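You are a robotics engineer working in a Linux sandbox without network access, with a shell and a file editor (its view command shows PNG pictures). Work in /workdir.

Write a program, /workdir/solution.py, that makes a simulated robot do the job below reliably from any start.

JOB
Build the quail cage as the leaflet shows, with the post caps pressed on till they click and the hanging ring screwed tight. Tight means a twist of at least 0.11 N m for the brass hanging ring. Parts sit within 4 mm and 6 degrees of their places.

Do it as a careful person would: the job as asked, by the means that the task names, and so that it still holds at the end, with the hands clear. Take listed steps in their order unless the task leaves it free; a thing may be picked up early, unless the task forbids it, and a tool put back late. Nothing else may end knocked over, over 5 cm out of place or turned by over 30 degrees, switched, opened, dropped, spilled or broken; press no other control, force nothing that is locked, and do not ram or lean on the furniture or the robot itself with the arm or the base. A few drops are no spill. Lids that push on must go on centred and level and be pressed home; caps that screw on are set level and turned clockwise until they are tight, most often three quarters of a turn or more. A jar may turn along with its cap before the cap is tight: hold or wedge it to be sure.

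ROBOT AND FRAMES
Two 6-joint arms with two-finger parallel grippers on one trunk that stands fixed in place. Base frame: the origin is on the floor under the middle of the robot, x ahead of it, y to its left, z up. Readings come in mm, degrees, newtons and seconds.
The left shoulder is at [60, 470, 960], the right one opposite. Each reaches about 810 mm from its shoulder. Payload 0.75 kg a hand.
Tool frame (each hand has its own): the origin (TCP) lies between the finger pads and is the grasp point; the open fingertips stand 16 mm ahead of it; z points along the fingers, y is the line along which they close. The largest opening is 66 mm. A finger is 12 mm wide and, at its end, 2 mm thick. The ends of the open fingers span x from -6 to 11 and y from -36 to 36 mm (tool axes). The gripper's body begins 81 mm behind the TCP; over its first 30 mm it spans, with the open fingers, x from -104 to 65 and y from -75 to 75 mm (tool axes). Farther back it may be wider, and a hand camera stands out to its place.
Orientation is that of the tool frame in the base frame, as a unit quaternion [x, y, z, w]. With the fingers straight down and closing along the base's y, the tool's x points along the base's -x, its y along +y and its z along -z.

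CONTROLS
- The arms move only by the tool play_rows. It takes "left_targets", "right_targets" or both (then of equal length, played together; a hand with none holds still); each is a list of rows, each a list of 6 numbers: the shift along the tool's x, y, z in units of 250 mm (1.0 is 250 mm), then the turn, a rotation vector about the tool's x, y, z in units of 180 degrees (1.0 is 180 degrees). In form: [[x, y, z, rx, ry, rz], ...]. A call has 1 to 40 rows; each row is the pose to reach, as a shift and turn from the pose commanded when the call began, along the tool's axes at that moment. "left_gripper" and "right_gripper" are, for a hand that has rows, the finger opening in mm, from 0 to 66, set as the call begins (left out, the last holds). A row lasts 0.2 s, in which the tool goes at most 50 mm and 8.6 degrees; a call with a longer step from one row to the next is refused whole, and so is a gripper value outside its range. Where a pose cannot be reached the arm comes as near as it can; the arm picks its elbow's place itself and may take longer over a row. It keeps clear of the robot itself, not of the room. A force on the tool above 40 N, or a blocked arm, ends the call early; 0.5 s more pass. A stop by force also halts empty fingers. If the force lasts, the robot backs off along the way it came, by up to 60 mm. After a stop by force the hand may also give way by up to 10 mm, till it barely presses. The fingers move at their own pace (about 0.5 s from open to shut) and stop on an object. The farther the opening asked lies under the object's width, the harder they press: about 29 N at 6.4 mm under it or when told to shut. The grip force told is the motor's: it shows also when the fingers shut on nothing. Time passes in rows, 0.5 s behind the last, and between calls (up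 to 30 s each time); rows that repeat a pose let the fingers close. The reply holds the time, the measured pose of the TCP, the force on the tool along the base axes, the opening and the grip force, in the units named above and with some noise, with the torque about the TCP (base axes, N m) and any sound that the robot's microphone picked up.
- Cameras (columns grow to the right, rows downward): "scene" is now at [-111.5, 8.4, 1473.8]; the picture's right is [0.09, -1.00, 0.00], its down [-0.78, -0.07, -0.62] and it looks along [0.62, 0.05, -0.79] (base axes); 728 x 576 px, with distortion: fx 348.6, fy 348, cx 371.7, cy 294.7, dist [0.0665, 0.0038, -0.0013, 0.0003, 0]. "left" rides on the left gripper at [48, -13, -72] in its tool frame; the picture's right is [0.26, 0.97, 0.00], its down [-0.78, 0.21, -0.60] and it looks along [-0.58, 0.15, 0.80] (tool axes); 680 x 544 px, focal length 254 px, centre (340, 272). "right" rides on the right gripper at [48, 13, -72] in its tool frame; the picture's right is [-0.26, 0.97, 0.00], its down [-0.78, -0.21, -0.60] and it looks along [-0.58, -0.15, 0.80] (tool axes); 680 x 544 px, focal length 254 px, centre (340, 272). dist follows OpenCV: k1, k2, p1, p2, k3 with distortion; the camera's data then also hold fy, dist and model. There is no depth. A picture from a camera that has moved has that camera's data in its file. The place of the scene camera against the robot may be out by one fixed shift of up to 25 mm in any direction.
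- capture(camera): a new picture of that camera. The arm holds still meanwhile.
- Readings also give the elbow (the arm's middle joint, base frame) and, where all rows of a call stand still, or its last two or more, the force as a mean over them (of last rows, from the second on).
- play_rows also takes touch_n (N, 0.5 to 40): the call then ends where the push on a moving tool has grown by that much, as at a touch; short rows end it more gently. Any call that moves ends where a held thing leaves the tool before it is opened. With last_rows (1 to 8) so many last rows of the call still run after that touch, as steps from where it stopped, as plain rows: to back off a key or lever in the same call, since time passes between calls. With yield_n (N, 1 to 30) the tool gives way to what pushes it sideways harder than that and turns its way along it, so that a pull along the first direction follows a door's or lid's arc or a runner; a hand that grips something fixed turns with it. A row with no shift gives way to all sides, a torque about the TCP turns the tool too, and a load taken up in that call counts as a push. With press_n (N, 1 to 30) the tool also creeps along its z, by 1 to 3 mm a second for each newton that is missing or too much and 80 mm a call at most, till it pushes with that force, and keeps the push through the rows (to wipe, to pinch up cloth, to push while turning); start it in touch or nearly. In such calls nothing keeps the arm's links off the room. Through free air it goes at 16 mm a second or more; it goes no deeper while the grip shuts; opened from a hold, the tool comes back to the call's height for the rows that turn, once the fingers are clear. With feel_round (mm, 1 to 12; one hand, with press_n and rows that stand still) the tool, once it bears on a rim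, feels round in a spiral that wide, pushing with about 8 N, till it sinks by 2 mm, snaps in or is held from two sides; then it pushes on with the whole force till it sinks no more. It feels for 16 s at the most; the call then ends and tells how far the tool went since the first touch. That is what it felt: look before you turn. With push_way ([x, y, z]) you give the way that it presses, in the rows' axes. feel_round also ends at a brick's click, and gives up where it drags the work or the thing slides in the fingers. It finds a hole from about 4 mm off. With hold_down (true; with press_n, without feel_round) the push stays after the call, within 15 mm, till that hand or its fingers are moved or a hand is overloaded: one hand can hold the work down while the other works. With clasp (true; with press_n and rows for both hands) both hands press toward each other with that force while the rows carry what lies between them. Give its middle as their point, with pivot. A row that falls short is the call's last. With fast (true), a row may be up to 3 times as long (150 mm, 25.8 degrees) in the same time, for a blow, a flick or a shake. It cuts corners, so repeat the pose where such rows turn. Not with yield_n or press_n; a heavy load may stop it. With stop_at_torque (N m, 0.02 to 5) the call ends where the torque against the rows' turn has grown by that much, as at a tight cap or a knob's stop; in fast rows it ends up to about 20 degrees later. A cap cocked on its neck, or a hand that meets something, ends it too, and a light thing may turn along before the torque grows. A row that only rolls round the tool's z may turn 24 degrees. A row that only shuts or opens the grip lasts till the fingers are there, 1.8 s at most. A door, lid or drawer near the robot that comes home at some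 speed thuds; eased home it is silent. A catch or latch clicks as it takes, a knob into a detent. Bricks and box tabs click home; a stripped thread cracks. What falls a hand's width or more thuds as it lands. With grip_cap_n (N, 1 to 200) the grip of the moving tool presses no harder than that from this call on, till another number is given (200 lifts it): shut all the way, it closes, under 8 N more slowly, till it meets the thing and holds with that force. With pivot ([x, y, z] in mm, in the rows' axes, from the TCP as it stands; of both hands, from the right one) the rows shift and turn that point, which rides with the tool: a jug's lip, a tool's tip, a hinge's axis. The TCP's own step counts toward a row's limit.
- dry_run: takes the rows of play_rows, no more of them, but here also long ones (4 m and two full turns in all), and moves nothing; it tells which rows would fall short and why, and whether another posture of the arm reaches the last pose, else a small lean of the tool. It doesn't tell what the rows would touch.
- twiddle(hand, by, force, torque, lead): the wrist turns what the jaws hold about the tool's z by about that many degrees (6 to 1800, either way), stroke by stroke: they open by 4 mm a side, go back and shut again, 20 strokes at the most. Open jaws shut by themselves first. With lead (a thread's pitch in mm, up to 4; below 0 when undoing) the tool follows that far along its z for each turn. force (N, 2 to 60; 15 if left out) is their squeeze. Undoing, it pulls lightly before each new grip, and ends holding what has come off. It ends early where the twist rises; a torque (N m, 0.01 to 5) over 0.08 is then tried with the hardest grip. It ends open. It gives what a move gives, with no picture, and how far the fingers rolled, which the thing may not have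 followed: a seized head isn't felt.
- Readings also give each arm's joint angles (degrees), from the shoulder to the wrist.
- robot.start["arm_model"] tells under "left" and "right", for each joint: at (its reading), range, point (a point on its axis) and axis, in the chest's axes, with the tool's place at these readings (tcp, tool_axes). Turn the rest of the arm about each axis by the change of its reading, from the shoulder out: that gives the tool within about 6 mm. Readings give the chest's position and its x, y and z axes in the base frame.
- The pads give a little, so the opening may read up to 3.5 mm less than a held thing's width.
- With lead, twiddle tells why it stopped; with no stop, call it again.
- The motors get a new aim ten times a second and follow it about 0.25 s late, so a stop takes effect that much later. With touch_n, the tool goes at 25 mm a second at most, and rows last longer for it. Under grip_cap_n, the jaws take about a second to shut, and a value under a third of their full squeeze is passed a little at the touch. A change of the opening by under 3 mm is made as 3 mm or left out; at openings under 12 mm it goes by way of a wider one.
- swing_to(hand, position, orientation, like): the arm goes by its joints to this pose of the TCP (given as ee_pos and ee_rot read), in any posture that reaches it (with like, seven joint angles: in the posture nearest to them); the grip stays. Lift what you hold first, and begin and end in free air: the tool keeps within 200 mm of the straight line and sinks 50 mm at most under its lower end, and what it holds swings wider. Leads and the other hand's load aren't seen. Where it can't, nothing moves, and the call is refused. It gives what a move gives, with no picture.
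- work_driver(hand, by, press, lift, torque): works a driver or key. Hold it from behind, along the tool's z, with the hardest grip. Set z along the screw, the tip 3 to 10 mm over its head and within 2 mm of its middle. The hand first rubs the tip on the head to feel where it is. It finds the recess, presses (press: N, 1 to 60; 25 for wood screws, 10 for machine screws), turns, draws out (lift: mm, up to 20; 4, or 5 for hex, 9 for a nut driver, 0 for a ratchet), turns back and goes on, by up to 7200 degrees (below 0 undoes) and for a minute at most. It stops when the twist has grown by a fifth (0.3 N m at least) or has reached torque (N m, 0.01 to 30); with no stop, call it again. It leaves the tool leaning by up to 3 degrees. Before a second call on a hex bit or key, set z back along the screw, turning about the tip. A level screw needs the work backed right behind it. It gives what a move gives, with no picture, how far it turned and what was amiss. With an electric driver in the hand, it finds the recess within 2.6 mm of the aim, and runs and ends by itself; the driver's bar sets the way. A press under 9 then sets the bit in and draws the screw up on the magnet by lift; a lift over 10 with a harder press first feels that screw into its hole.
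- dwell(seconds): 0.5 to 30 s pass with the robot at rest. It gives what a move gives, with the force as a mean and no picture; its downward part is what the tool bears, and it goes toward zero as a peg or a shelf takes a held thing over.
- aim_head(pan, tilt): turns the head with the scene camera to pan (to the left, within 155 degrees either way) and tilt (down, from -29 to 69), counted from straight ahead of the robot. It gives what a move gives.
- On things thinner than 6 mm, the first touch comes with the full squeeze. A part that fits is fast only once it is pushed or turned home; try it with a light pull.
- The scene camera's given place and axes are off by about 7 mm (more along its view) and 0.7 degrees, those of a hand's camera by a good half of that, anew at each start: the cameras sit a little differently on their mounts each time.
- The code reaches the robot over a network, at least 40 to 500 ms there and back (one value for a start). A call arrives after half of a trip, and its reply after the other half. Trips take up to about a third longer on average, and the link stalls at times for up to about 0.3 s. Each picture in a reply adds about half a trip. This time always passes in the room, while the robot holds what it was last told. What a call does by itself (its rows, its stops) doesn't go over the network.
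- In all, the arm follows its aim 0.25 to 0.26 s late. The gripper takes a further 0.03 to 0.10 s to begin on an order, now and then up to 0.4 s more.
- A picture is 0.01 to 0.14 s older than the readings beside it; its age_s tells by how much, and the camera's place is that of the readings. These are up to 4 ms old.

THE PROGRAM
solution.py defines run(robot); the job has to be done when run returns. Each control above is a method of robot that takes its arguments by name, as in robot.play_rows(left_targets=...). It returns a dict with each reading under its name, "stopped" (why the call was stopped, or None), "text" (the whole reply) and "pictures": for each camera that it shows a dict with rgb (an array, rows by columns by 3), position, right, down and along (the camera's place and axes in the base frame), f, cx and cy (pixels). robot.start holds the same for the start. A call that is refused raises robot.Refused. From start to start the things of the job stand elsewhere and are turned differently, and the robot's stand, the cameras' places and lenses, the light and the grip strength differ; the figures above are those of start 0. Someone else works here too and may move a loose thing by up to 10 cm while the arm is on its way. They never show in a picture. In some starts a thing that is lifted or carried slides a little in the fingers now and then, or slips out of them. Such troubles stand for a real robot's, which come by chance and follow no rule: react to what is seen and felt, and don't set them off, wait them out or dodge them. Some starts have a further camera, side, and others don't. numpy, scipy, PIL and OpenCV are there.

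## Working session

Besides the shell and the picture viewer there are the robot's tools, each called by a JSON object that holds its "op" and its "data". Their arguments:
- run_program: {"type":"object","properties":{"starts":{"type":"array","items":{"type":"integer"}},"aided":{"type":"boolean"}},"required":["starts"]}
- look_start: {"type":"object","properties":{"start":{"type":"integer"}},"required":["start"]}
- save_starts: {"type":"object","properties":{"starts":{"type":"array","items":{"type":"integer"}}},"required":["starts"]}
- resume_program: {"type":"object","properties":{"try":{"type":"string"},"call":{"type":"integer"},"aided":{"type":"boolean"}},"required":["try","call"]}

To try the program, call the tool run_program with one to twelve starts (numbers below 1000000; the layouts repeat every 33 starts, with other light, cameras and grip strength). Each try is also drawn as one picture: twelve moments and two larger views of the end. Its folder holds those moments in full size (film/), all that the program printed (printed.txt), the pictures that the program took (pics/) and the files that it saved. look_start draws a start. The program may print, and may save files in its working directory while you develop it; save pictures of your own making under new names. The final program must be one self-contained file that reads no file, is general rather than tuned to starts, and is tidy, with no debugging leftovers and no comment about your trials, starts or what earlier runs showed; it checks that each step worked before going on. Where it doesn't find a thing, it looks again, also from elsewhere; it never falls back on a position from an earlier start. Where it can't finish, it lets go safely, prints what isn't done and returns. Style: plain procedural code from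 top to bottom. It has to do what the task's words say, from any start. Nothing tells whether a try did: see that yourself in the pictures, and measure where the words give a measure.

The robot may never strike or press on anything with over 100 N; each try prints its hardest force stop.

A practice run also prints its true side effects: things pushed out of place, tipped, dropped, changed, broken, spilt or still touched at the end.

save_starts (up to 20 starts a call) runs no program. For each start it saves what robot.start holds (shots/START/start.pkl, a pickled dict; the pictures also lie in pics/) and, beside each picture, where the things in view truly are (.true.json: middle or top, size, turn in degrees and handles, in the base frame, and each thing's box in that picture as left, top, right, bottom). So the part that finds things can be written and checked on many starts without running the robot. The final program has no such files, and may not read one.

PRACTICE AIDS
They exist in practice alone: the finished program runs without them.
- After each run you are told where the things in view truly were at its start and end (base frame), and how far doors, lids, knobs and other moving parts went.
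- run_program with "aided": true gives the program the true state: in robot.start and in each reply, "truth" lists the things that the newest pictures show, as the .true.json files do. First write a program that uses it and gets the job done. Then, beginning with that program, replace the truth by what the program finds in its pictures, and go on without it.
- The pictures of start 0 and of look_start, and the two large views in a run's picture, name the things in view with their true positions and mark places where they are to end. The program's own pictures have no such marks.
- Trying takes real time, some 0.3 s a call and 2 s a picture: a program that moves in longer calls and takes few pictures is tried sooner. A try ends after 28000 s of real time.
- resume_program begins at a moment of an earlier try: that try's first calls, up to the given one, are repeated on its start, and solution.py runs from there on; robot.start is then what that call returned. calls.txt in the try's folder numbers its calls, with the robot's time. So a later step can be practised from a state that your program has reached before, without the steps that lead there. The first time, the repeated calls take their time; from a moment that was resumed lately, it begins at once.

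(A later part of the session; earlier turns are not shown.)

```bash
cd /workdir && cat src/h_job.py
```

```text
# ---------------------------------------------------------------- making room

ON_TABLE = (2, 2, 0.2, 0.2, 0.2, 5)  # how far a part may lie from where it was let go


def new_job(name, seats, entry, base="floor", mates=(), keys=((0, 0, 0),), hover=None, drops=(0,),
            play=(0.5, 0.5, 1, 0.5, 0.5, 1), suits=bool, push=5, fasten=None):
    """A part and where it is to go. seats() gives the poses that will do; entry is the height over the seat at
    which it meets its mates, with its points keys; it is carried in at the height hover and may be let go at the
    heights drops; play is how much it may then lie off its seat on the body base. suits(grasp) sifts the grasps,
    push is how far the arm may be driven beyond a part that sticks, and fasten(hand, job, seat) fixes it once it
    has been lowered."""
    return SimpleNamespace(name=name, seats=seats, entry=entry, base=base, mates=list(mates), keys=np.array(keys, float),
                           hover=hover or entry + 18, drops=drops, play=play, suits=suits, push=push, fasten=fasten,
                           grasps=None)


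def spun(M, yaws):
    return [M @ flat(0, 0, 0, yaw) for yaw in yaws]


def building_place():
    """Where both arms reach round the cage: between the racks, at the front edge of the table. The gate goes in
    with the left arm, so on the right half of the table the cage is turned with its front towards that arm."""
    racks, yaw = where("racks"), yaw_of(where("floor"))
    place = np.array([racks[0, 3] + 338, np.clip(90.0, racks[1, 3] - 35, racks[1, 3] + 60), TABLE + FLOOR])
    if distance_from("left", place) > 548:
        place += [-15, 6, 0]
    yaws = [yaw + wrap(square - yaw) for square in ((180, 270) if place[1] < 70 else (0, 90, 180, 270))]
    return flat(*place, min(yaws, key=lambda square: abs(square - yaw)))


def floor_way():
    """Poses of the floor from where it lies to the building place. It is turned in the middle of the lane."""
    floor, racks = where("floor"), where("racks")
    stops, twist = [floor, W.site], abs(wrap(yaw_of(W.site) - yaw_of(floor)))
    if twist > 8:
        square = yaw_of(floor) - wrap(yaw_of(floor) - yaw_of(W.site), 90)
        ahead = [(480, square), (385, square)] if abs(wrap(square - yaw_of(W.site))) > 1 else [(450, square)]
        ahead = [(x, yaw) for x, yaw in ahead if floor[0, 3] > racks[0, 3] + x + 20]
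        if not ahead or abs(wrap(square - yaw_of(W.site))) > 1:
            ahead.append((385, yaw_of(W.site)))
        stops[1:1] = [flat(racks[0, 3] + x, racks[1, 3] + 14, TABLE + FLOOR, yaw) for x, yaw in ahead]
    way = [floor]
    for a, b in zip(stops, stops[1:]):
        count = int(norm((b - a)[:3, 3]) / 22 + abs(wrap(yaw_of(b) - yaw_of(a))) / 7) + 1
        way += [between(a, b, k / count) for k in range(1, count + 1)]
    return way


def off_the_floor(point, poses):
    """Least distance of a point from the floor at these poses."""
    return min(norm(np.maximum(np.abs(carry(inv(M), point)[:2]) - 105, 0)) for M in poses)


def free_spots(name, near, wanted):
    """Wanted places on the table with room for a hand, the nearest to the point near first."""
    world, chosen = solids(without=name), []
    spots = carry(where("racks"), [(x, y, 0) for x in range(280, 600, 20) for y in range(-560, 590, 20)])
    spots[:, 2] = TABLE
    needed = np.array([(x, y, 16, 15) for x, y, _ in 34 * spokes(10)]
                      + [(0, 0, 21, 20), (0, 0, 56, 55), (0, 0, 110, 70), (0, 0, 170, 85)])
    for place in sorted(filter(wanted, spots), key=lambda place: norm(place - near)):
        if all(norm(place - other) > 45 for other in chosen) and gaps(world, needed + [*place, 0]).min() > 0:
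            chosen.append(place)
    return chosen


def distance_from(hand, point):
    return norm((point - SHOULDER[hand])[:2])


def own_side(hand, point, least=90):
    """Whether a point lies beside the cage on the side of this hand."""
    return SENSE[hand] * (W.site[1, 3] - point[1]) > 105 + least and distance_from(hand, point) < 620


def by_the_head(grasp):
    return grasp.pose[2, 2] < -0.5


def handy(name, hand, poses, suits):
    """The first of these poses of a part at which the hand can take it up well, in a grasp that suits."""
    world, job, costs = solids(without=name), SimpleNamespace(name=name, suits=suits), []
    for M in poses[:180]:
        grasps = [grasp for _, _, side, grasp, _ in ways_to_take(job, M) if side == hand]
        costs.append(min((awkwardness(hand, M @ grasp.taken, 35, hand_balls(hand, grasp.wide), world)
                          for grasp in grasps[:8:2]), default=np.inf))
        if len(costs) >= 60 and np.isfinite(costs).sum() > 15:
            break
    return [M for M, cost in zip(poses, costs) if cost < min(costs) + 0.45]


def from_above(grasp):
    return grasp.pose[2, 2] < -0.99


def lay_job(name, hand, near, wanted, suits):
    """Puts a small part on a free spot, so that the hand can take it again in a grasp that suits. A cup is stood
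    upright, but an upturned one is first laid on its side."""
    rests, tilt = [pose()], where(name)[2, :3]
    if name in WELLS and tilt[2] < -0.7:
        rests = spun(LYING[name], range(0, 360, 30))
    if name not in WELLS and suits is not from_above:
        rests = spun(LYING[kind(name)], (0, 180) if name == "ring" else ROUND)
        rests = [max(rests, key=lambda M: M[2, :2] @ tilt[:2])]
    seats = [flat(*place, yaw) @ rest
             for place in free_spots(name, near, wanted) for yaw in range(0, 360, 30) for rest in rests]
    best = cache(lambda: seats[:60 * len(rests)] if name in WELLS else handy(name, hand, seats, suits))
    return new_job(name, best, 0.0, base=None, hover=35, play=ON_TABLE)


def side_job(name, hand, suits=by_the_head):
    """Lays a small part on the hand's side, out of the way of the floor."""
    way, least = floor_way(), 240 if name in WELLS else 380
    return lay_job(name, hand, where(name)[:3, 3] * [0.5, 1, 1] + [150, 0, 0], suits=suits, wanted=lambda place: (
        own_side(hand, place, 45 if name in WELLS else 90) and least < distance_from(hand, place) < 570
        and off_the_floor(place, way) > 50))


def middle_job(name, hand):
    """Lays a small part where the hand can take it over from the other one."""
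    return lay_job(name, hand, np.array([300, 0, TABLE]), lambda place: distance_from(hand, place) < 650, bool)


def rescue_job(name):
    """Brings a cap or the ring out of a far or narrow place."""
    hand = nearer_hand(name)
    job = lay_job(name, hand, where(name)[:3, 3], lambda place: distance_from(hand, place) < 540, bool)
    job.grasps = lambda: pinches(name, hand)
    return job


def down_job(hand):
    """Puts the held part on a free spot, upright if it nearly is, else as it hangs."""
    name, world = W.arm[hand].held, solids(without=hand)
    R = np.eye(3) if where(name)[2, 2] > 0.8 else where(name)[:3, :3]
    hull = W.shapes[kind(name)].hull
    rest = pose(-(hull @ R.T).min(0) * UP, R)
    spots = free_spots(name, where(name)[:3, 3], lambda place: 260 < distance_from(hand, place) < 560)[:10]
    seats = [flat(*place, yaw) @ rest for place in spots for yaw in range(0, 360, 30)]
    seats = [M for M in seats if gaps(world, np.c_[carry(lifted(M, 14), hull[::9]), np.full(len(hull[::9]), 12)]).min() > 0]
    return new_job(name, lambda: seats, 0.0, base=None, hover=35, drops=(0,) if name in PANELS else (0, 4, 8, 14),
                   play=ON_TABLE)


def home_job(hand):
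    """Puts the held part back where it was taken from."""
    parent = W.arm[hand].home[0]
    return new_job(W.arm[hand].held, lambda: [home_of(hand)], 25 if parent else 0, base=parent, hover=45)


def nearer_hand(name):
    return min(HANDS, key=lambda hand: distance_from(hand, where(name)[:3, 3]))


def in_the_way(name):
    point = middle_ball(name, where(name))[0, :3]
    return (off_the_floor(point, floor_way()[1:]) < min(off_the_floor(point, [where("floor")]) - 3, breadth(name) / 2 + 14)
            or off_the_floor(point, [W.site]) < (50 if name in WELLS else 75))


def clear_away(name, hand=None):
    """Takes a small part out of the floor's way, or to the side of a given hand. One that no hand can get at
    is left for later."""
    hunt([name], W.hints)
    if holder(name) or in_the_way(name) or hand and not own_side(hand, where(name)[:3, 3], 50):
        hands = [hand] if hand else sorted(HANDS, key=lambda side: side != nearer_hand(name))

        def stages():
            jobs = [side_job(name, side) for side in hands]
            seats = [seat for job in jobs for seat in job.seats()]
            jobs[0].seats = lambda: seats
            rescue = [rescue_job(name)] if name not in WELLS and in_the_way(name) else []
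            return [jobs[0], middle_job(name, hands[0])] + rescue

        if holder(name) or any(map(plan, stages())):
            deliver(name, stages)


def pinch_floor(way):
    """The hand and grasp on the wood between two wells that take the floor farthest along its way."""
    world, options, wells = solids(without="floor"), [], np.array(list(WELLS.values()))
    for a, b in zip(wells, np.roll(wells, 1, axis=0)):
        across, width = unit((b - a) * [1, 1, 0]), norm((b - a)[:2]) - a[2] - b[2]
        point, yaw = a * [1, 1, 0] + across * (a[2] + width / 2) - 9 * UP, np.degrees(np.arctan2(*across[1::-1]))
        for grasp in grasps_at([point], (yaw - 90, yaw + 90), range(0, 50, 8), 0, width, 16):
            for hand in HANDS:
                costs, on_tool = [], hand_balls(hand, grasp.wide)
                for M in way:
                    cost = awkwardness(hand, M @ grasp.pose, 10, on_tool, world)
                    if cost == np.inf:
                        break
                    costs.append(cost)
                if len(costs) > 1:
                    options.append((grasp.cost + max(costs) - 4 * len(costs) / len(way), hand, grasp))
    if not options:
        raise Trouble("no grasp moves the floor")
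    return min(options, key=lambda option: option[0])[1:]


def floor_is_placed():
    return norm((where("floor") - W.site)[:2, 3]) < 7 and abs(wrap(yaw_of(where("floor")) - yaw_of(W.site))) < 4


def pull_floor(hand, grasp):
    """Draws the pinched floor along its way in short legs, as long as the pinch and the reach allow."""
    world, on_tool = solids(without="floor"), hand_balls(hand, grasp.wide)
    for _ in range(12):
        hold = inv(where("floor")) @ where(hand)
        slip = yaw_of(hold @ inv(grasp.pose))
        if floor_is_placed() or abs(slip) > 12:
            return
        hold = pose([*hold[:2, 3], grasp.pose[2, 3] - 1.5], turn([0, 0, slip]) @ grasp.pose[:3, :3])
        tools = [M @ hold for M in floor_way()[1:4]]
        costs = [awkwardness(hand, tool, 10, on_tool, world) for tool in tools] + [np.inf]
        tools = tools[:costs.index(np.inf)]
        if not tools:
            return
        drive(hand, [backward(hand, tool) for tool in tools], 0.25, free=False)
        moved = where(hand) @ inv(hold)
        put("floor", None, flat(*moved[:2, 3], TABLE + FLOOR, yaw_of(moved)), [2, 2, 0.2, 0, 0, 3])
        if not spot("floor", [hand], NUDGE * [1, 1, 0, 0, 0, 1.5]):
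            return


def draw_floor():
    """Pinches the wood between two wells and draws the floor to the building place."""
    for _ in range(12):
        hunt(["floor"], W.hints)
        if floor_is_placed():
            return
        hand, grasp = pinch_floor(floor_way())
        make_way(hand, [M @ grasp.pose for M in floor_way()])
        travel(hand, reach(hand, where("floor") @ grasp.pose @ pose([0, 0, -BACK])), grasp.wide)
        if spot("floor", [hand], NUDGE):
            settle(hand, where("floor") @ grasp.pose @ pose([0, 0, -16]), TIPS, 1.5, 3)
            slide(hand, where("floor") @ grasp.pose, 0.2)
            set_fingers(hand, 0)
            if abs(W.arm[hand].opening - grasp.width) < 7:
                pull_floor(hand, grasp)
            set_fingers(hand, grasp.ajar)
            slide(hand, where(hand) @ pose([0, 0, -BACK]))
        if not spot("floor", [hand], 2 * NUDGE):
            lose("floor")
    raise Trouble("the floor does not come to the building place")


# ---------------------------------------------------------------- the steps of the leaflet

CATCH = 3.5  # a cap that is not yet pressed rests this high over the roof
STROKE_END = 160.0
THREAD = 800.0  # degrees that the ring turns at the least before it is down
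TIGHT = 0.17  # N m, with a margin over the twist that the ring needs


def cup_job(name):
    x, y, _ = WELLS[name]
    return new_job(name, lambda: spun(where("floor") @ pose([x, y, -WELL_DEPTH]), ROUND), WELL_DEPTH,
                   mates=["floor"], hover=WELL_DEPTH + 36, drops=(0, 3, 6, 9))


def post_job(name, corner):
    return new_job(name, lambda: spun(where("floor") @ pose(CORNER * QUARTERS[corner]), range(0, 360, 90)), TENON,
                   mates=["floor"], keys=[(0, 0, -TENON)], hover=TENON + 32, play=(0.3, 0.3, 1, 1, 1, 1.5), push=14)


def panel_job(name, corners, rest=0.0):
    """A panel is aimed between the posts' tops and, once in their grooves, between their feet."""
    posts = [W.post_at[corner] for corner in corners]

    def seats():
        above = where(name)[2, 3] > where("floor")[2, 3] + POST_TOP - 3
        a, b = (carry(where(post), [0, 0, POST_TOP * above]) for post in posts)
        yaw = np.degrees(np.arctan2(*(b - a)[1::-1]))
        return spun(flat(*(a + b)[:2] / 2, where("floor")[2, 3] + rest, yaw), (0, 180))

    return new_job(name, seats, POST_TOP - rest, mates=posts, keys=[(-78, 0, 0), (78, 0, 0)],
                   hover=PEG_TOP - rest + 15, drops=range(0, 70, 8), play=(0.7, 0.7, 2, 0.7, 0.3, 0.5), push=8)


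def roof_job():
    posts = [W.post_at[corner] for corner in range(4)]

    def seats():
        floor = where("floor")
        pegs = carry(inv(floor), [carry(where(post), [0, 0, PEG_TOP]) for post in posts])
        twist = np.degrees(np.mean([cross(corner, peg)[2] for corner, peg in zip(QUARTERS, pegs)]) / (2 * CORNER))
        return spun(floor @ flat(*pegs.mean(0)[:2], POST_TOP, twist), range(0, 360, 90))

    return new_job("roof", seats, PEG_TOP - POST_TOP, mates=posts, keys=CORNER * np.array(QUARTERS),
                   hover=PEG_TOP - POST_TOP + 33, play=(0.7, 0.7, 1, 0.3, 0.3, 0.4))


def place(job):
    deliver(job.name, lambda: [job])
    W.placed.append(job.name)


def place_cup(name):
    deliver(name, lambda: [cup_job(name)] + [middle_job(name, nearer_hand(name))] * 2)
    W.placed.append(name)


def corner_point(corner):
    return carry(where("floor"), CORNER * QUARTERS[corner])


def place_post():
    """Puts the nearest post into the free socket that is hardest to reach."""
    name = next(post for post in POSTS if post not in W.placed)
    free = [corner for corner in range(4) if corner not in W.post_at]
    corner = max(free, key=lambda k: distance_from("right", corner_point(k)))
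    place(post_job(name, corner))
    W.post_at[corner] = name


SIDES = {"left": (1, 2), "back": (0, 1), "right": (3, 0), "front": (2, 3)}


def place_wall(side):
    """Slides a wall in. The wall that is farthest off in its rack is kept for the side that suits it best."""
    walls = [name for name in PANELS[2:] if name not in W.placed]
    if len(walls) > 1 and not any(map(holder, walls)):
        sides = list(SIDES)[list(SIDES).index(side):3]
        plans = [plan(panel_job(walls[-1], SIDES[other])) for other in sides]
        if np.argmin([choice.cost if choice else np.inf for choice in plans]) == 0:
            walls.reverse()
    place(panel_job(max(walls, key=lambda wall: holder(wall) is not None), SIDES[side]))


def hand_over(name, point, grasps):
    """Takes the best hand to above a part of the cage that stands upright at this point. Returns hand and grasp."""
    world, options = solids(without=name), []
    for grasp in grasps:
        tool = pose(point) @ grasp.pose
        for hand in HANDS:
            q = reach(hand, lifted(tool, 25))
            if q is not None:
                options.append((3 * grasp.cost + strain(q) + np.abs(q - angles(hand)).sum() / 600, hand, grasp, tool))
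    for _, hand, grasp, tool in sorted(options, key=lambda option: option[0])[:80]:
        if awkwardness(hand, tool, 25, hand_balls(hand, grasp.wide), world) < 2:
            make_way(hand, [tool, lifted(tool, 25)])
            travel(hand, reach(hand, lifted(tool, 25)), grasp.wide)
            return hand, grasp
    raise Trouble(f"no hand gets over the {name}")


def peg_point(corner):
    return carry(where(W.post_at[corner]), PEG_TOP * UP)


def lean_at(corner):
    """How far a post's peg stands beside its socket."""
    return (peg_point(corner) - corner_point(corner)) * [1, 1, 0]


def straighten(corner):
    """Sets a post upright by closing the fingers on its peg where that should be."""
    post, way = W.post_at[corner], unit(lean_at(corner))
    grasps = [grasp for grasp in W.grasps["peg"] if abs(grasp.pose[:3, 1] @ way) > 0.9]
    hand, grasp = hand_over(post, corner_point(corner), grasps)
    spot(post, [OTHER[hand], hand], NUDGE / 4)
    tool = pose(corner_point(corner)) @ grasp.pose
    slide(hand, tool, 0.2)
    settle(hand, tool, TIPS, 0.8, 3)
    set_fingers(hand, 0)
    set_fingers(hand, grasp.wide)
    slide(hand, lifted(tool, 30), free=False)
    shift(post, flat(*CORNER * QUARTERS[corner], yaw_of(inv(where("floor")) @ where(post))), [0.2, 0.2, 0.1, 1, 1, 1])


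def pegs_fit():
    """Looks at the four pegs from above and tells whether they stand as the roof's holes do."""
    shaken(2)
    unseen = POSTS
    for count, hand in enumerate(sorted(HANDS, key=lambda side: distance_from(side, W.site[:3, 3])) * 2):
        pegs = {post: carry(where(post), PEG_TOP * UP) for post in POSTS}
        subjects = {post: subject_at([peg], pose(peg), [3, 3, 1, 1, 1, 1]) for post, peg in pegs.items()}
        watch(hand, subjects, [other_balls(hand)], {}, count > 1)
        shares = look([hand], landmarks(), ["floor"])
        unseen = [post for post in unseen if not found(shares[post], 0.5)]
        if count and not unseen:
            break
    holes = carry(roof_job().seats()[0], CORNER * np.array(QUARTERS))
    return all(norm((peg_point(corner) - holes[corner])[:2]) < 2 for corner in range(4))


def place_roof():
    """Sets upright the posts that the panels have pushed aside, and lays the roof on."""
    for _ in range(3 if known("roof") and W.bodies["roof"].parent is None else 0):
        if pegs_fit():
            break
        leans = [norm(lean_at(corner)) for corner in range(4)]
        for corner in np.argsort(leans)[::-1]:
            if leans[corner] > 0.6 * max(leans):
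                straighten(corner)
    place(roof_job())


def cap_job(name, corner):
    """Sets a cap on its peg, as far as it goes without force."""
    post, rest = W.post_at[corner], POST_TOP + ROOF_PLATE + CATCH
    return new_job(name, lambda: spun(pose(carry(where(post), [0, 0, rest])), ROUND), PEG_TOP - rest, base=post,
                   mates=[post], hover=PEG_TOP - rest + 21, play=(0.5, 0.5, 1.5, 1, 1, 1), suits=by_the_head)


def press_cap(job):
    """Presses on a cap, harder and harder, until it clicks. From above it mirrors the wood, so the hand aims by the
    cage."""
    name = job.name
    hand, grasp = hand_over(name, where(name)[:3, 3], W.grasps["presser"])
    spot("roof", [OTHER[hand], hand], NUDGE / 4)
    tool = pose(where(name)[:3, 3]) @ grasp.pose
    settle(hand, lifted(tool, 8), TIPS, 0.8, 4)
    slide(hand, tool, 0.2, free=False)
    tips = []
    for force in range(6, 61, 6):
        if W.clicks > 0 or not press(hand, tool, force) or W.reply[hand + "_force"][2] > 36:
            break
        tips.append(carry(where(hand), TIPS[0]))
        if norm((tips[-1] - tips[0]) / [3, 3, 7]) > 1.1:  # sliding off
            break
    press(hand, tool, 0)
    slide(hand, lifted(tool, 25), 0.2, grasp.ajar, free=False)
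    anchor(hand)
    shaken(1)
    if W.clicks < 1 and not inspect(hand, job, [0.3, 0.3, 2, 0.5, 0.5, 0]):
        lose(name)


def cap_costs(corner):
    """For each hand, how awkward it is to put a cap on at this corner."""
    job, world = cap_job(CAPS[0], corner), solids()
    grasps = grasps_at([(0, 0, 12)], [0], [48], 48, 20.5, 11)
    return {hand: min(9, *(drop_for(hand, grasp, job, seat, world)[0] for grasp in grasps for seat in job.seats()))
            for hand in HANDS}


def place_cap():
    """Puts the handiest cap on the bare peg that most needs one of the hands."""
    costs = {corner: cap_costs(corner) for corner in range(4) if corner not in W.capped}
    corner = max(costs, key=lambda k: abs(costs[k]["left"] - costs[k]["right"]))
    caps = [cap for cap in CAPS if cap not in W.placed]
    hunt(caps, W.hints)

    def trouble(cap):
        if holder(cap) or W.bodies[cap].parent == W.post_at[corner]:
            return -1
        choice = plan(cap_job(cap, corner))
        return choice.cost if choice else 10 + min(
            costs[corner][hand] + distance_from(hand, where(cap)[:3, 3]) / 100 for hand in HANDS)

    name = min(caps, key=trouble)
    hand = min(HANDS, key=lambda side: costs[corner][side] + distance_from(side, where(name)[:3, 3]) / 100)
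    for _ in range(4):
        if W.clicks < 1:
            deliver(name, lambda: [cap_job(name, corner), side_job(name, hand), middle_job(name, hand),
                                   rescue_job(name)])
        if W.clicks < 1:
            press_cap(cap_job(name, corner))
    if W.clicks < 1:
        print(f"Not done: the {name} was pressed on, but no click was heard")
    W.placed.append(name)
    W.capped.append(corner)
    W.clicks = 0


def roll_to(hand, angle, step, **options):
    """Rolls the tool about its own axis alone; angle is the wrist's, counted clockwise from above."""
    aim = W.arm[hand].aim
    last = np.r_[aim[:5], SENSE[hand] * angle]
    count = int(abs(last[5] - aim[5]) / step) + 1
    return play(hand, [aim + (last - aim) * k / count for k in range(1, count + 1)] + [last], at_once=40, **options)


def wrist_angle(hand):
    return SENSE[hand] * W.arm[hand].q[5]


def note_ring(hand, seat):
    """Notes that the ring sits on its stud, turned as the hand has it. Returns the pose for gripping it there,
    well clear of the knob."""
    grasp = W.arm[hand].grasp
    M = seat @ flat(0, 0, 4, yaw_of(inv(seat) @ where(hand) @ inv(grasp.pose)))
    put("ring", "roof", inv(where("roof")) @ M, [0.5, 0.5, 3, 1, 1, 5])
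    return M @ grasp.pose


def grip_ring(hand, seat):
    """Closes the open fingers on the ring's barrel. Returns the tool's pose."""
    arm, tool = W.arm[hand], note_ring(hand, seat)
    for count in range(5):
        if count or not arm.anchored:
            anchor(hand)
        slide(hand, tool, free=False)
        if settle(hand, tool, TIPS, 0.7, 4) < 1.2 + 0.3 * count:
            set_fingers(hand, 0)
            if 19 < arm.opening < 24.5:
                return tool
            set_fingers(hand, 52)
    raise Trouble("the fingers missed the ring on its stud")


def stroke(hand, seat, sense):
    """Grips the ring anew and turns it by up to half a turn, clockwise for the sense 1. Returns the angle, and
    whether the ring resisted."""
    set_fingers(hand, 52)
    if sense * wrist_angle(hand) > STROKE_END - 140:
        roll_to(hand, wrist_angle(hand) - sense * 180, 8)
    press(hand, grip_ring(hand, seat), 4)
    start = sense * wrist_angle(hand)
    free = roll_to(hand, sense * min(start + 185, STROKE_END), 5, stop_at_torque=TIGHT if sense > 0 else 3 * TIGHT)
    note_ring(hand, seat)
    if not free and "torque" not in W.reply["stopped"]:
        raise Trouble("the hand is overloaded at the ring")
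    return sense * wrist_angle(hand) - start, not free


def screw_on(hand, job, seat):
    """Turns a ring that has found its stud clockwise until it resists, also at once in a fresh grip. If that comes
    too early for the thread, the ring is turned back and started anew."""
    if height_over("ring", seat) > job.entry - 3:
        return False
    W.arm[hand].held = None
    note_ring(hand, seat)
    make_way(hand, spun(where(hand), range(0, 360, 45)))
    turned, stalls, restarted = 0.0, 0, False
    for _ in range(30):
        angle, resisted = stroke(hand, seat, 1)
        turned, stalls = turned + angle, resisted * (1 + stalls * (angle < 25))
        if stalls >= 2 and turned > THREAD or stalls == 4 and restarted:
            W.fastened.append("ring")
            return True
        if stalls == 4:
            for _ in range(int(turned / 180) + 2):
                stroke(hand, seat, -1)
            turned, stalls, restarted = 0.0, 0, True
    raise Trouble("the ring does not get tight")


def ring_job(hand):
    """Where the arm cannot stand straight over the stud, the ring is set on leaning as little as it can."""
    def stud(lean):
        top = carry(where("roof"), KNOB_TOP * UP)
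        return pose(top, turn(lean * unit(cross(UP, SHOULDER[hand] - top))))

    entry, highest = STUD_TOP - KNOB_TOP, pose([0, 0, 21 + BACK], pointing(0, 0))
    lean = next((lean for lean in np.arange(0, 8, 0.5) if reach(hand, stud(lean) @ highest) is not None), 8)
    return new_job("ring", lambda: spun(stud(lean), ROUND), entry, base="roof", mates=["roof"], hover=entry + 12,
                   play=(0.5, 0.5, 2, 1, 1, 5), push=4, fasten=screw_on, suits=from_above)


def place_ring():
    """Stands the ring on the table, takes it from above and screws it on."""
    hand = nearer_hand("roof")
    deliver("ring", lambda: [ring_job(hand), side_job("ring", hand, from_above), side_job("ring", hand),
                             middle_job("ring", hand), rescue_job("ring")])
    W.placed.append("ring")
```

```bash
cd /workdir && cat src/z_run.py src/d_move.py
```

```text
# ---------------------------------------------------------------- the whole job

def begin(robot):
    start = robot.start
    W.robot, W.x, W.P, W.bodies, W.arm = robot, np.zeros(0), np.zeros((0, 0)), {}, {}
    W.placed, W.fastened, W.capped, W.post_at, W.rank, W.clicks = [], [], [], {}, 0, 0
    W.pics, W.shares, W.hints, W.rests, W.failed = [], {}, [], {}, {}
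    W.shapes, W.grasps, W.dice = make_shapes(), make_grasps(), np.random.default_rng(0)
    W.gain = {camera: np.ones(3) for camera in HANDS + ("scene",)}
    put("trunk", None, np.eye(4), np.zeros(6))
    for hand in HANDS:
        q = joints_read(hand, start)
        mount = inv(forward(hand, q, False)) @ camera_pose(start["pictures"][hand])
        W.arm[hand] = SimpleNamespace(
            q=q, aim=q, way=np.zeros(6, int), lag=LAG.copy(), local_lag=0 * LAG, anchored=False, held=None, grasp=None,
            home=None, job=None, opening=start[hand + "_opening"], lens=lens_of(hand, start["pictures"][hand]),
            mount=mount, offset=new_block(JOINT_OFFSET), play=new_block(JOINT_PLAY))
        put(hand + " base", None, pose(SHOULDER[hand]), [4.5, 4.5, 4, 0.35, 0.35, 0])
        put(hand + " eye", hand, mount, [4.5, 4.5, 5.5, 0.35, 0.35, 0.35])
    for hand in HANDS:
        fit(develop(hand, start["pictures"][hand]), hand)
        W.arm[hand].lens.hidden = finger_mask(W.arm[hand].lens)


def overview():
    """A picture of the scene camera in which the racks are found; if need be, the head is turned."""
    for pan, tilt in ((None, None), (0, 48), (18, 55), (-18, 55)):
        if pan is not None:
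            order("aim_head", pan=pan, tilt=tilt)
        data = capture("scene")
        put("scene eye", None, camera_pose(data), [14, 14, 14, 0.7, 0.7, 0.7])
        pic = develop("scene", data)
        if find_racks(pic):
            return pic
    raise Trouble("the racks are not found")


def survey():
    """Finds all parts, and with them the errors of the arms."""
    for hand in HANDS:
        anchor(hand)
        rise = line(hand, where(hand), lifted(where(hand), 1040 - where(hand)[2, 3]))
        if rise and where(hand)[2, 3] < 1020:
            drive(hand, rise)
        park(hand)
    pic = overview()
    for name in ("roof", "floor"):
        discover(pic, [name])
    hunt(PARTS, [place for name in ("cap", "dish", "blue") for place in blobs(pic, name)], first=HANDS * 3)
    W.site = building_place()


def make_room():
    """Clears the floor's way. Each arm gets a cap, and the ring goes to the arm that can stand over the roof."""
    hands = {"ring": min(HANDS, key=lambda hand: distance_from(hand, W.site[:3, 3]))}
    for hand in HANDS:
        spare = [cap for cap in CAPS if cap not in hands]
        hands[min(spare, key=lambda cap: distance_from(hand, where(cap)[:3, 3]))] = hand
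    for name in sorted(SMALL, key=lambda name: (name in hands, name not in WELLS)):
        with suppress(Trouble):
            attempt(clear_away, name, hands.get(name))
        if holder(name):
            withdraw(holder(name))


def free_hand(hand):
    """After a step that did not work, lets go of what has gone in and takes the hand out of touch."""
    arm = W.arm[hand]
    if arm.held and arm.opening < 2:
        name, arm.held = arm.held, None
        W.hints, W.bodies[name].present = [where(name)[:3, 3]], False
        W.bodies[name].parent = None
    if arm.held and has_entered(arm.job):
        let_go(hand, arm.job, where(arm.held))
    if arm.held and norm((where(arm.held) - home_of(hand))[:3, 3] * [0.3, 0.3, 1]) < 12:
        let_go(hand, home_job(hand), home_of(hand))
    if not arm.held and arm.opening < 60:
        set_fingers(hand, min(arm.opening + 14, 66))
    if room(hand, angles(hand), tool_balls(hand), solids(without=hand)) < 12:
        up, back = lifted(where(hand), 25), where(hand) @ pose([0, 0, -30])
        ends = [end for end in ((up, back) if arm.held else (back, up)) if line(hand, where(hand), end)]
        if ends:
            slide(hand, ends[0], free=False)
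    if not arm.anchored:
        anchor(hand)


def grip_anew(hand):
    """Puts down a part that the hand could not deliver as it holds it. A panel would fall over, so it is only
    stood up between the loosened fingers and taken again."""
    arm, job = W.arm[hand], down_job(hand)
    if job.name == "roof":
        return put_back(hand)
    if job.name not in PANELS:
        return bring(job, None)
    seat = job.seats()[set_down(hand, job)]
    set_fingers(hand, 12)
    slide(hand, seat @ arm.grasp.pose, 0.2, free=False)
    settle(hand, seat @ arm.grasp.pose, TIPS, 1.5, 2)
    set_fingers(hand, 0)
    put(job.name, hand, inv(where(hand)) @ seat, SLID + 0.3)
    slide(hand, lifted(where(hand), 35), 0.2, free=False)


def attempt(step, *arguments):
    """Does a step, with up to five more tries."""
    for count in range(5):
        try:
            return step(*arguments)
        except Trouble as trouble:
            print("Trying again:", trouble)
        for hand in HANDS:
            with suppress(Trouble):
                free_hand(hand)
                if count % 2 and W.arm[hand].held:
                    grip_anew(hand)
    return step(*arguments)


def build():
    """The steps of the leaflet, in its order."""
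    attempt(draw_floor)
    W.placed.append("floor")
    for name in WELLS:
        attempt(place_cup, name)
    for _ in POSTS:
        attempt(place_post)
    for side in ("left", "back", "right"):
        attempt(place_wall, side)
    attempt(place, panel_job("gate", SIDES["front"]))
    attempt(place, panel_job("door", SIDES["front"], PANEL_HEIGHT["gate"]))
    attempt(place_roof)
    W.clicks = 0
    for _ in CAPS:
        attempt(place_cap)
    attempt(place_ring)


def put_back(hand):
    bring(home_job(hand), None)


def withdraw(hand):
    """Lets go of all that a hand holds, and takes it clear of the cage."""
    arm = W.arm[hand]
    for way in (free_hand, put_back, grip_anew):
        if arm.held:
            with suppress(Trouble):
                way(hand)
    for _ in range(3):
        with suppress(Trouble):
            if arm.held:
                set_fingers(hand, min(arm.opening + 13, 66))
                W.bodies[arm.held].present, arm.held = False, None
            free_hand(hand)
            return park(hand)
    print(f"Not done: the {hand} hand could not be taken clear")


def run(robot):
    begin(robot)
    try:
        attempt(survey)
        make_room()
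        build()
    except Trouble as trouble:
        print(f"Stopped, as {trouble}. Not done:", ", ".join(name for name in PARTS if name not in W.placed))
    for hand in sorted(HANDS, key=lambda side: not W.arm[side].held):
        withdraw(hand)
# ---------------------------------------------------------------- driving the joints

LAG = np.array([[0.15, 0.5, 0.72, 0.15, 0.3, 0.1], [-0.15, -0.1, -0.25, -0.15, -0.2, -0.1]])  # going down, going up
LAG_LOAD = np.array([[0, 0.3, 0, 1.0, 1.2, 0], [0, 0.07, 0, 1.0, 1.2, 0]])  # more degrees for each N m
LAG_ROOF = np.array([0, 0.45, 0.15, 0, 0.1, 0])  # more degrees under the weight of the roof
STILL = np.array([0.025, 0.04, 0.04, 0.1, 0.1, 0.15])  # smaller turns of a joint are not tried
GIVE = np.array([0.13, 0.13, 0.13, 0.7, 0.6, 1.5])  # degrees that a joint gives way for each N m from outside
EVERY = np.arange(6)


class Trouble(Exception):
    """A step did not work."""


def joints_read(hand, reply):
    """The joint angles of a reply, sharpened by the finer reading of the tool's place."""
    q = np.delete(np.array(reply[hand + "_joint angles"], float), 2)
    tool, points, axes = links(hand, q, False)
    J = speeds(twists(points, axes), tool[:3, 3])
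    return q + J.T @ np.linalg.solve(J @ J.T + 4 * np.eye(3), reply[hand + "_ee_pos"] - tool[:3, 3])


def order(control, **arguments):
    """Calls a control of the robot and takes in the readings."""
    try:
        W.reply = getattr(W.robot, control)(**arguments)
    except W.robot.Refused as refusal:
        raise Trouble(f"{control} was refused: {refusal}") from refusal
    heard = "".join(line for line in W.reply["text"].splitlines() if line.startswith("heard"))
    W.clicks += ("snap" in heard or "click" in heard) - ("pop" in heard)
    for hand in HANDS:
        note_joints(hand, joints_read(hand, W.reply))
        W.arm[hand].opening = W.reply[hand + "_opening"]
    return W.reply


def reach(hand, M):
    """Joint angles for a tool pose, or None if there are none within the limits."""
    q = backward(hand, M)
    return q if q is not None and (q > JOINT_LOW).all() and (q < JOINT_HIGH).all() else None


def lag(hand, q, way):
    """By how much the joints come to rest beside their aim when they last went this way (0 down, 1 up)."""
    arm = W.arm[hand]
    load = LAG_LOAD * weight_on(hand, q) + LAG_ROOF * (arm.held == "roof")
    return (arm.lag + arm.local_lag * fading(q, arm.q) + load)[way, EVERY]


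def fading(q, before):
    return np.exp(-np.abs(q - before).sum() / 40)


def effort(hand, path):
    """For each leg of a joint path, the share of a row's longest step that it takes."""
    tools = np.array([forward(hand, q, False) for q in path])
    shift = norm(np.diff(tools[:, :3, 3], axis=0), axis=1)
    swing = np.degrees(norm(np.diff(tools[:, :3, :3], axis=0), axis=(1, 2)) / 2 ** 0.5)
    return np.max([shift / 48, swing / 8.3, np.abs(np.diff(path, axis=0)).max(1) / 12], axis=0)


def play(hand, aims, opening=None, at_once=20, **options):
    """Plays joint aims as rows. Returns False if the robot stopped before their end."""
    arm, tools = W.arm[hand], []
    for last, aim, share in zip([arm.aim, *aims], aims, effort(hand, [arm.aim, *aims])):
        count = int(share) + 1
        tools += [last + (aim - last) * k / count for k in range(1, count + 1)]
    if opening is not None:
        options[hand + "_gripper"] = float(opening)
    for start in range(0, len(tools), at_once):
        steps = [inv(forward(hand, arm.aim, False)) @ forward(hand, q, False) for q in tools[start:start + at_once]]
        rows = [[*map(float, M[:3, 3] / 250), *map(float, turn_of(M[:3, :3]) / 180)] for M in steps]
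        reply = order("play_rows", **{hand + "_targets": rows}, **options)
        arm.aim = tools[start + len(steps) - 1]
        if reply["stopped"]:
            arm.aim, arm.anchored = arm.q.copy(), False
            return False
    return True


def drive(hand, path, pace=0.85, opening=None, free=True):
    """Follows a path of true joint angles, aiming ahead by the lag. In free air the lag is learnt."""
    arm, path = W.arm[hand], np.array([angles(hand), *path])
    along = np.r_[0, np.cumsum(effort(hand, path) + 1e-9)]
    count = int(along[-1] / pace + min(2.0, 4 * along[-1])) + 1
    tempo = np.minimum(np.minimum(np.arange(1, count + 1), np.arange(count, 0, -1)), 3)
    marks = along[-1] * np.cumsum(tempo) / tempo.sum()
    before, last, aim, way, aims = arm.q, arm.q, arm.aim, arm.way, []
    for q in np.array([np.interp(marks, along, column) for column in path.T]).T:
        wanted = q - joint_error(hand)
        moving = np.abs(wanted - last) > STILL
        way, last = np.where(moving, wanted > last, way), np.where(moving, wanted, last)
        aim = np.where(moving, wanted - lag(hand, wanted, way), aim)
        aims.append(aim)
    arm.way = way
    if not play(hand, aims + [aim], opening):
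        raise Trouble(f"the {hand} arm was stopped: {W.reply['stopped']}")
    if norm((where(hand) - forward(hand, path[-1]))[:3, 3]) > 25:
        raise Trouble(f"the {hand} arm is held up")
    arm.local_lag *= fading(arm.q, before)
    expected, reached = forward(hand, arm.aim + lag(hand, arm.q, way), False), forward(hand, arm.q, False)
    if free and norm(turn_of(reached[:3, :3] @ expected[:3, :3].T)) > 2:
        arm.anchored = False
    if free and arm.anchored:
        surprise = np.where(last != before, np.clip(arm.q - arm.aim - lag(hand, arm.q, way), -0.5, 0.5), 0)
        arm.lag[way, EVERY] += 0.15 * surprise
        arm.local_lag[way, EVERY] += 0.5 * surprise
        arm.lag, arm.local_lag = np.clip(arm.lag, LAG - 0.8, LAG + 0.8), np.clip(arm.local_lag, -0.7, 0.7)


def anchor(hand):
    """Makes the robot's aim known again; rows count from it."""
    arm = W.arm[hand]
    tool = forward(hand, arm.q, False)
    angle = np.radians(turn_of(tool[:3, :3]))
    quaternion = [*(np.sin(norm(angle) / 2) * unit(angle)), np.cos(norm(angle) / 2)]
    arm.aim, arm.anchored = arm.q.copy(), True
    order("swing_to", hand=hand, position=tool[:3, 3].tolist(), orientation=list(map(float, quaternion)),
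          like=np.insert(arm.q, 2, 0).tolist())


def set_fingers(hand, opening):
    if not play(hand, [W.arm[hand].aim] * 2, opening):
        raise Trouble(f"the {hand} fingers were stopped: {W.reply['stopped']}")


def press(hand, tool, force):
    """Aims so that the fingertips, at the present height over this pose, press straight down with about this force."""
    q = backward(hand, lifted(tool, (where(hand) - tool)[2, 3]))
    q = angles(hand) if q is None else q
    M, points, axes = links(hand, q)
    lever = np.degrees(speeds(twists(points, axes), carry(M, TIPS[0]))[2]) / 1000
    arm = W.arm[hand]
    arm.way = np.where(np.abs(lever) > 0.05, lever < 0, arm.way).astype(int)
    start, aim = arm.aim, q - joint_error(hand) - lag(hand, q, arm.way) - GIVE * lever * force
    return play(hand, [start + (aim - start) * share for share in (0.25, 0.5, 0.75, 1, 1)])


def line(hand, start, end):
    """Joint angles along a straight way of the tool, or None if it leaves the arm's reach."""
    count = int(norm((end - start)[:3, 3]) / 12 + norm(turn_of(end[:3, :3] @ start[:3, :3].T)) / 5) + 1
    path = [backward(hand, between(start, end, k / count)) for k in range(1, count + 1)]
    if any(q is None or (q < JOINT_LOW - 6).any() or (q > JOINT_HIGH + 4).any() for q in path):
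        return None
    return path


def slide(hand, end, pace=0.3, opening=None, free=True):
    path = line(hand, where(hand), end)
    if path is None:
        raise Trouble(f"the {hand} arm does not reach far enough")
    drive(hand, path, pace, opening, free)


def settle(hand, end, points, tolerance, tries=5):
    """Moves the tool to a pose until the points that it carries (tool frame) are level with their places.
    Returns how far they are still off."""
    for count in range(tries + 1):
        miss = norm((carry(where(hand), points) - carry(end, points)) * [1, 1, 0.4], axis=1).max()
        if miss < tolerance or count == tries:
            return miss
        slide(hand, end)


# ---------------------------------------------------------------- keeping clear

def gaps(world, balls):
    """Gap between each ball and the nearest solid or the table."""
    offset = balls[:, None, :3] - world.middle
    ball, k = np.nonzero(norm(offset, axis=2) < norm(world.half, axis=1) + balls[:, 3:] + 25)
    local = np.einsum("ni,nij->nj", offset[ball, k], world.axes[k])
    beyond, round_ = np.abs(local) - world.half[k], world.round[k]
    beyond[round_, 0], beyond[round_, 1] = norm(local[round_, :2], axis=1) - world.half[k[round_], 0], -1e3
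    least = balls[:, 2] - TABLE
    np.minimum.at(least, ball, norm(np.maximum(beyond, 0), axis=1) + np.minimum(beyond.max(1), 0))
    return least - balls[:, 3]


def ball_gap(some, others):
    return (norm(some[:, None, :3] - others[:, :3], axis=2) - some[:, 3:] - others[:, 3]).min()


def tool_balls(hand, opening=None, loaded=True):
    """Balls round the hand and what it holds, in the tool's frame."""
    arm = W.arm[hand]
    balls = hand_balls(hand, arm.opening if opening is None else opening)
    if arm.held and loaded:
        points = W.shapes[kind(arm.held)].hull
        points = points[np.unique(np.round(points / 18), axis=0, return_index=True)[1]]
        radii = np.full(len(points), 10 if arm.held == "roof" else 3)
        balls = np.vstack([balls, np.c_[carry(inv(where(hand)) @ where(arm.held), points), radii]])
    return balls


def room(hand, q, on_tool, world, other=None):
    """The arm's least gap to the things and to the other arm's balls. Big balls need more room than small ones."""
    balls = arm_balls(hand, q, on_tool)
    balls[:, 3] *= 1.12
    gap = min(gaps(world, balls).min(), 25.0)
    return gap if other is None else min(gap, ball_gap(balls, other) - 12)


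def other_balls(hand):
    other = OTHER[hand]
    return arm_balls(other, angles(other), tool_balls(other))


def strain(q):
    """Grows as the joints near their limits."""
    return np.square(np.maximum(1 - np.minimum(q - JOINT_LOW, JOINT_HIGH - q) / [20, 20, 30, 60, 30, 45], 0)).sum()


def sweep(hand, corners, upright):
    """A dense joint path through these postures. The tool's axis upright (tool frame) keeps pointing up."""
    path = []
    for a, b in zip(corners, corners[1:]):
        count = int((np.abs(b - a) / [2, 2, 2, 5, 5, 7]).max()) + 1
        for k in range(1, count + 1):
            q = a + (b - a) * k / count
            if upright is not None and k < count:
                tool = forward(hand, q)
                lean = cross(tool[:3, :3] @ upright, UP)
                R = turn(np.degrees(np.arcsin(min(norm(lean), 1))) * unit(lean)) @ tool[:3, :3]
                q = reach(hand, pose(tool[:3, 3] + WRIST * (R[:, 2] - tool[:3, 2]), R))
                if q is None or np.abs(q - (path or [a])[-1]).max() > 25:
                    return None
            path.append(q)
    return path


def detours(hand, q, upright):
    """Postures near q, from which the hand has more room: raised and drawn towards the shoulder."""
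    tool = forward(hand, q)
    inward = unit((SHOULDER[hand] - tool[:3, 3]) * [1, 1, 0])
    found = [reach(hand, pose(up * UP + back * inward) @ tool) for up, back in (
        (50, 0), (50, 40), (110, 0), (110, 50), (130, 25), (180, 40), (180, 110), (260, 130), (20, 100))]
    if upright is None:
        found += [q - [0, rise, 0, 0, 0, 0] for rise in (10, 22, 35) if q[1] - rise > JOINT_LOW[1]]
    return [p for p in found if p is not None]


def route(hand, goal, opening=None, margin=15, steady=WELLS.keys() | {"roof", *POSTS, *PANELS}):
    """A joint path to the goal that keeps the margin from everything, or None. The steady parts stay upright."""
    arm, start = W.arm[hand], angles(hand)
    world, other = solids(without=hand), other_balls(hand)
    on_tool = tool_balls(hand, max(arm.opening, opening or 0))
    upright = None
    if arm.held in steady and where(arm.held)[2, 2] > 0.9:
        upright = where(arm.held)[:3, 2] @ where(hand)[:3, :3]
    ends = [(forward(hand, q)[:3, 3], min(room(hand, q, on_tool, world, other), 16) - 1) for q in (start, goal)]
    if ends[1][1] < -6:
        return None
    legs = {}

    def clear(a, b):
        key = a.tobytes() + b.tobytes()
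        if key not in legs:
            path = sweep(hand, [a, b], upright)
            for k in W.dice.permutation(len(path or ())):
                place = forward(hand, path[k])[:3, 3]
                needed = min([margin] + [gap + 0.15 * norm(place - end) for end, gap in ends])
                if room(hand, path[k], on_tool, world, other) < needed:
                    path = None
                    break
            legs[key] = path
        return legs[key]

    ways = [[a, b] for a in [start] + detours(hand, start, upright) for b in [goal] + detours(hand, goal, upright)]
    ways.sort(key=lambda way: effort(hand, [start, *way, goal]).sum())
    for way in ways + [[a, (a + b) / 2 + W.dice.normal(size=6) * [20, 15, 15, 25, 20, 25] - [0, 15, 0, 0, 0, 0], b]
                       for a, b in ways]:
        corners = [start, *way, goal]
        if all((q > JOINT_LOW - 6).all() and (q < JOINT_HIGH + 4).all() for q in way) and all(
                clear(a, b) for a, b in zip(corners, corners[1:])):
            return [q for a, b in zip(corners, corners[1:]) for q in clear(a, b)]
    return None


def park(hand):
    """Takes an empty hand out of the way, high up on its own side."""
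    goal = reach(hand, pose([330, -SENSE[hand] * 470, 1080], pointing(0, 15)))
    path = route(hand, goal) or route(hand, goal, margin=6)
    if path is None:
        raise Trouble(f"the {hand} arm finds no way back")
    drive(hand, path)


def make_way(hand, tools):
    """Sends the other arm off if it stands near these tool poses."""
    postures = [q for q in (backward(hand, tool) for tool in tools) if q is not None]
    balls = np.vstack([arm_balls(hand, q, tool_balls(hand, 66)) for q in postures])
    if ball_gap(balls, other_balls(hand)) < 22:
        park(OTHER[hand])


def travel(hand, goal, opening=None):
    """Takes the arm to a posture along a clear way, sending the other arm off if it must."""
    path = route(hand, goal, opening) or route(hand, goal, opening, 10)
    if path is None and not W.arm[OTHER[hand]].held:
        park(OTHER[hand])
        path = (route(hand, goal, opening) or route(hand, goal, opening, 10) or route(hand, goal, opening, 10, WELLS)
                or route(hand, goal, opening, 5) or route(hand, goal, opening, 5, WELLS))
    if path is None:
        raise Trouble(f"the {hand} arm finds no clear way")
    drive(hand, path, 0.55 if W.arm[hand].held else 0.85, opening)
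    if not W.arm[hand].anchored:
        anchor(hand)
```

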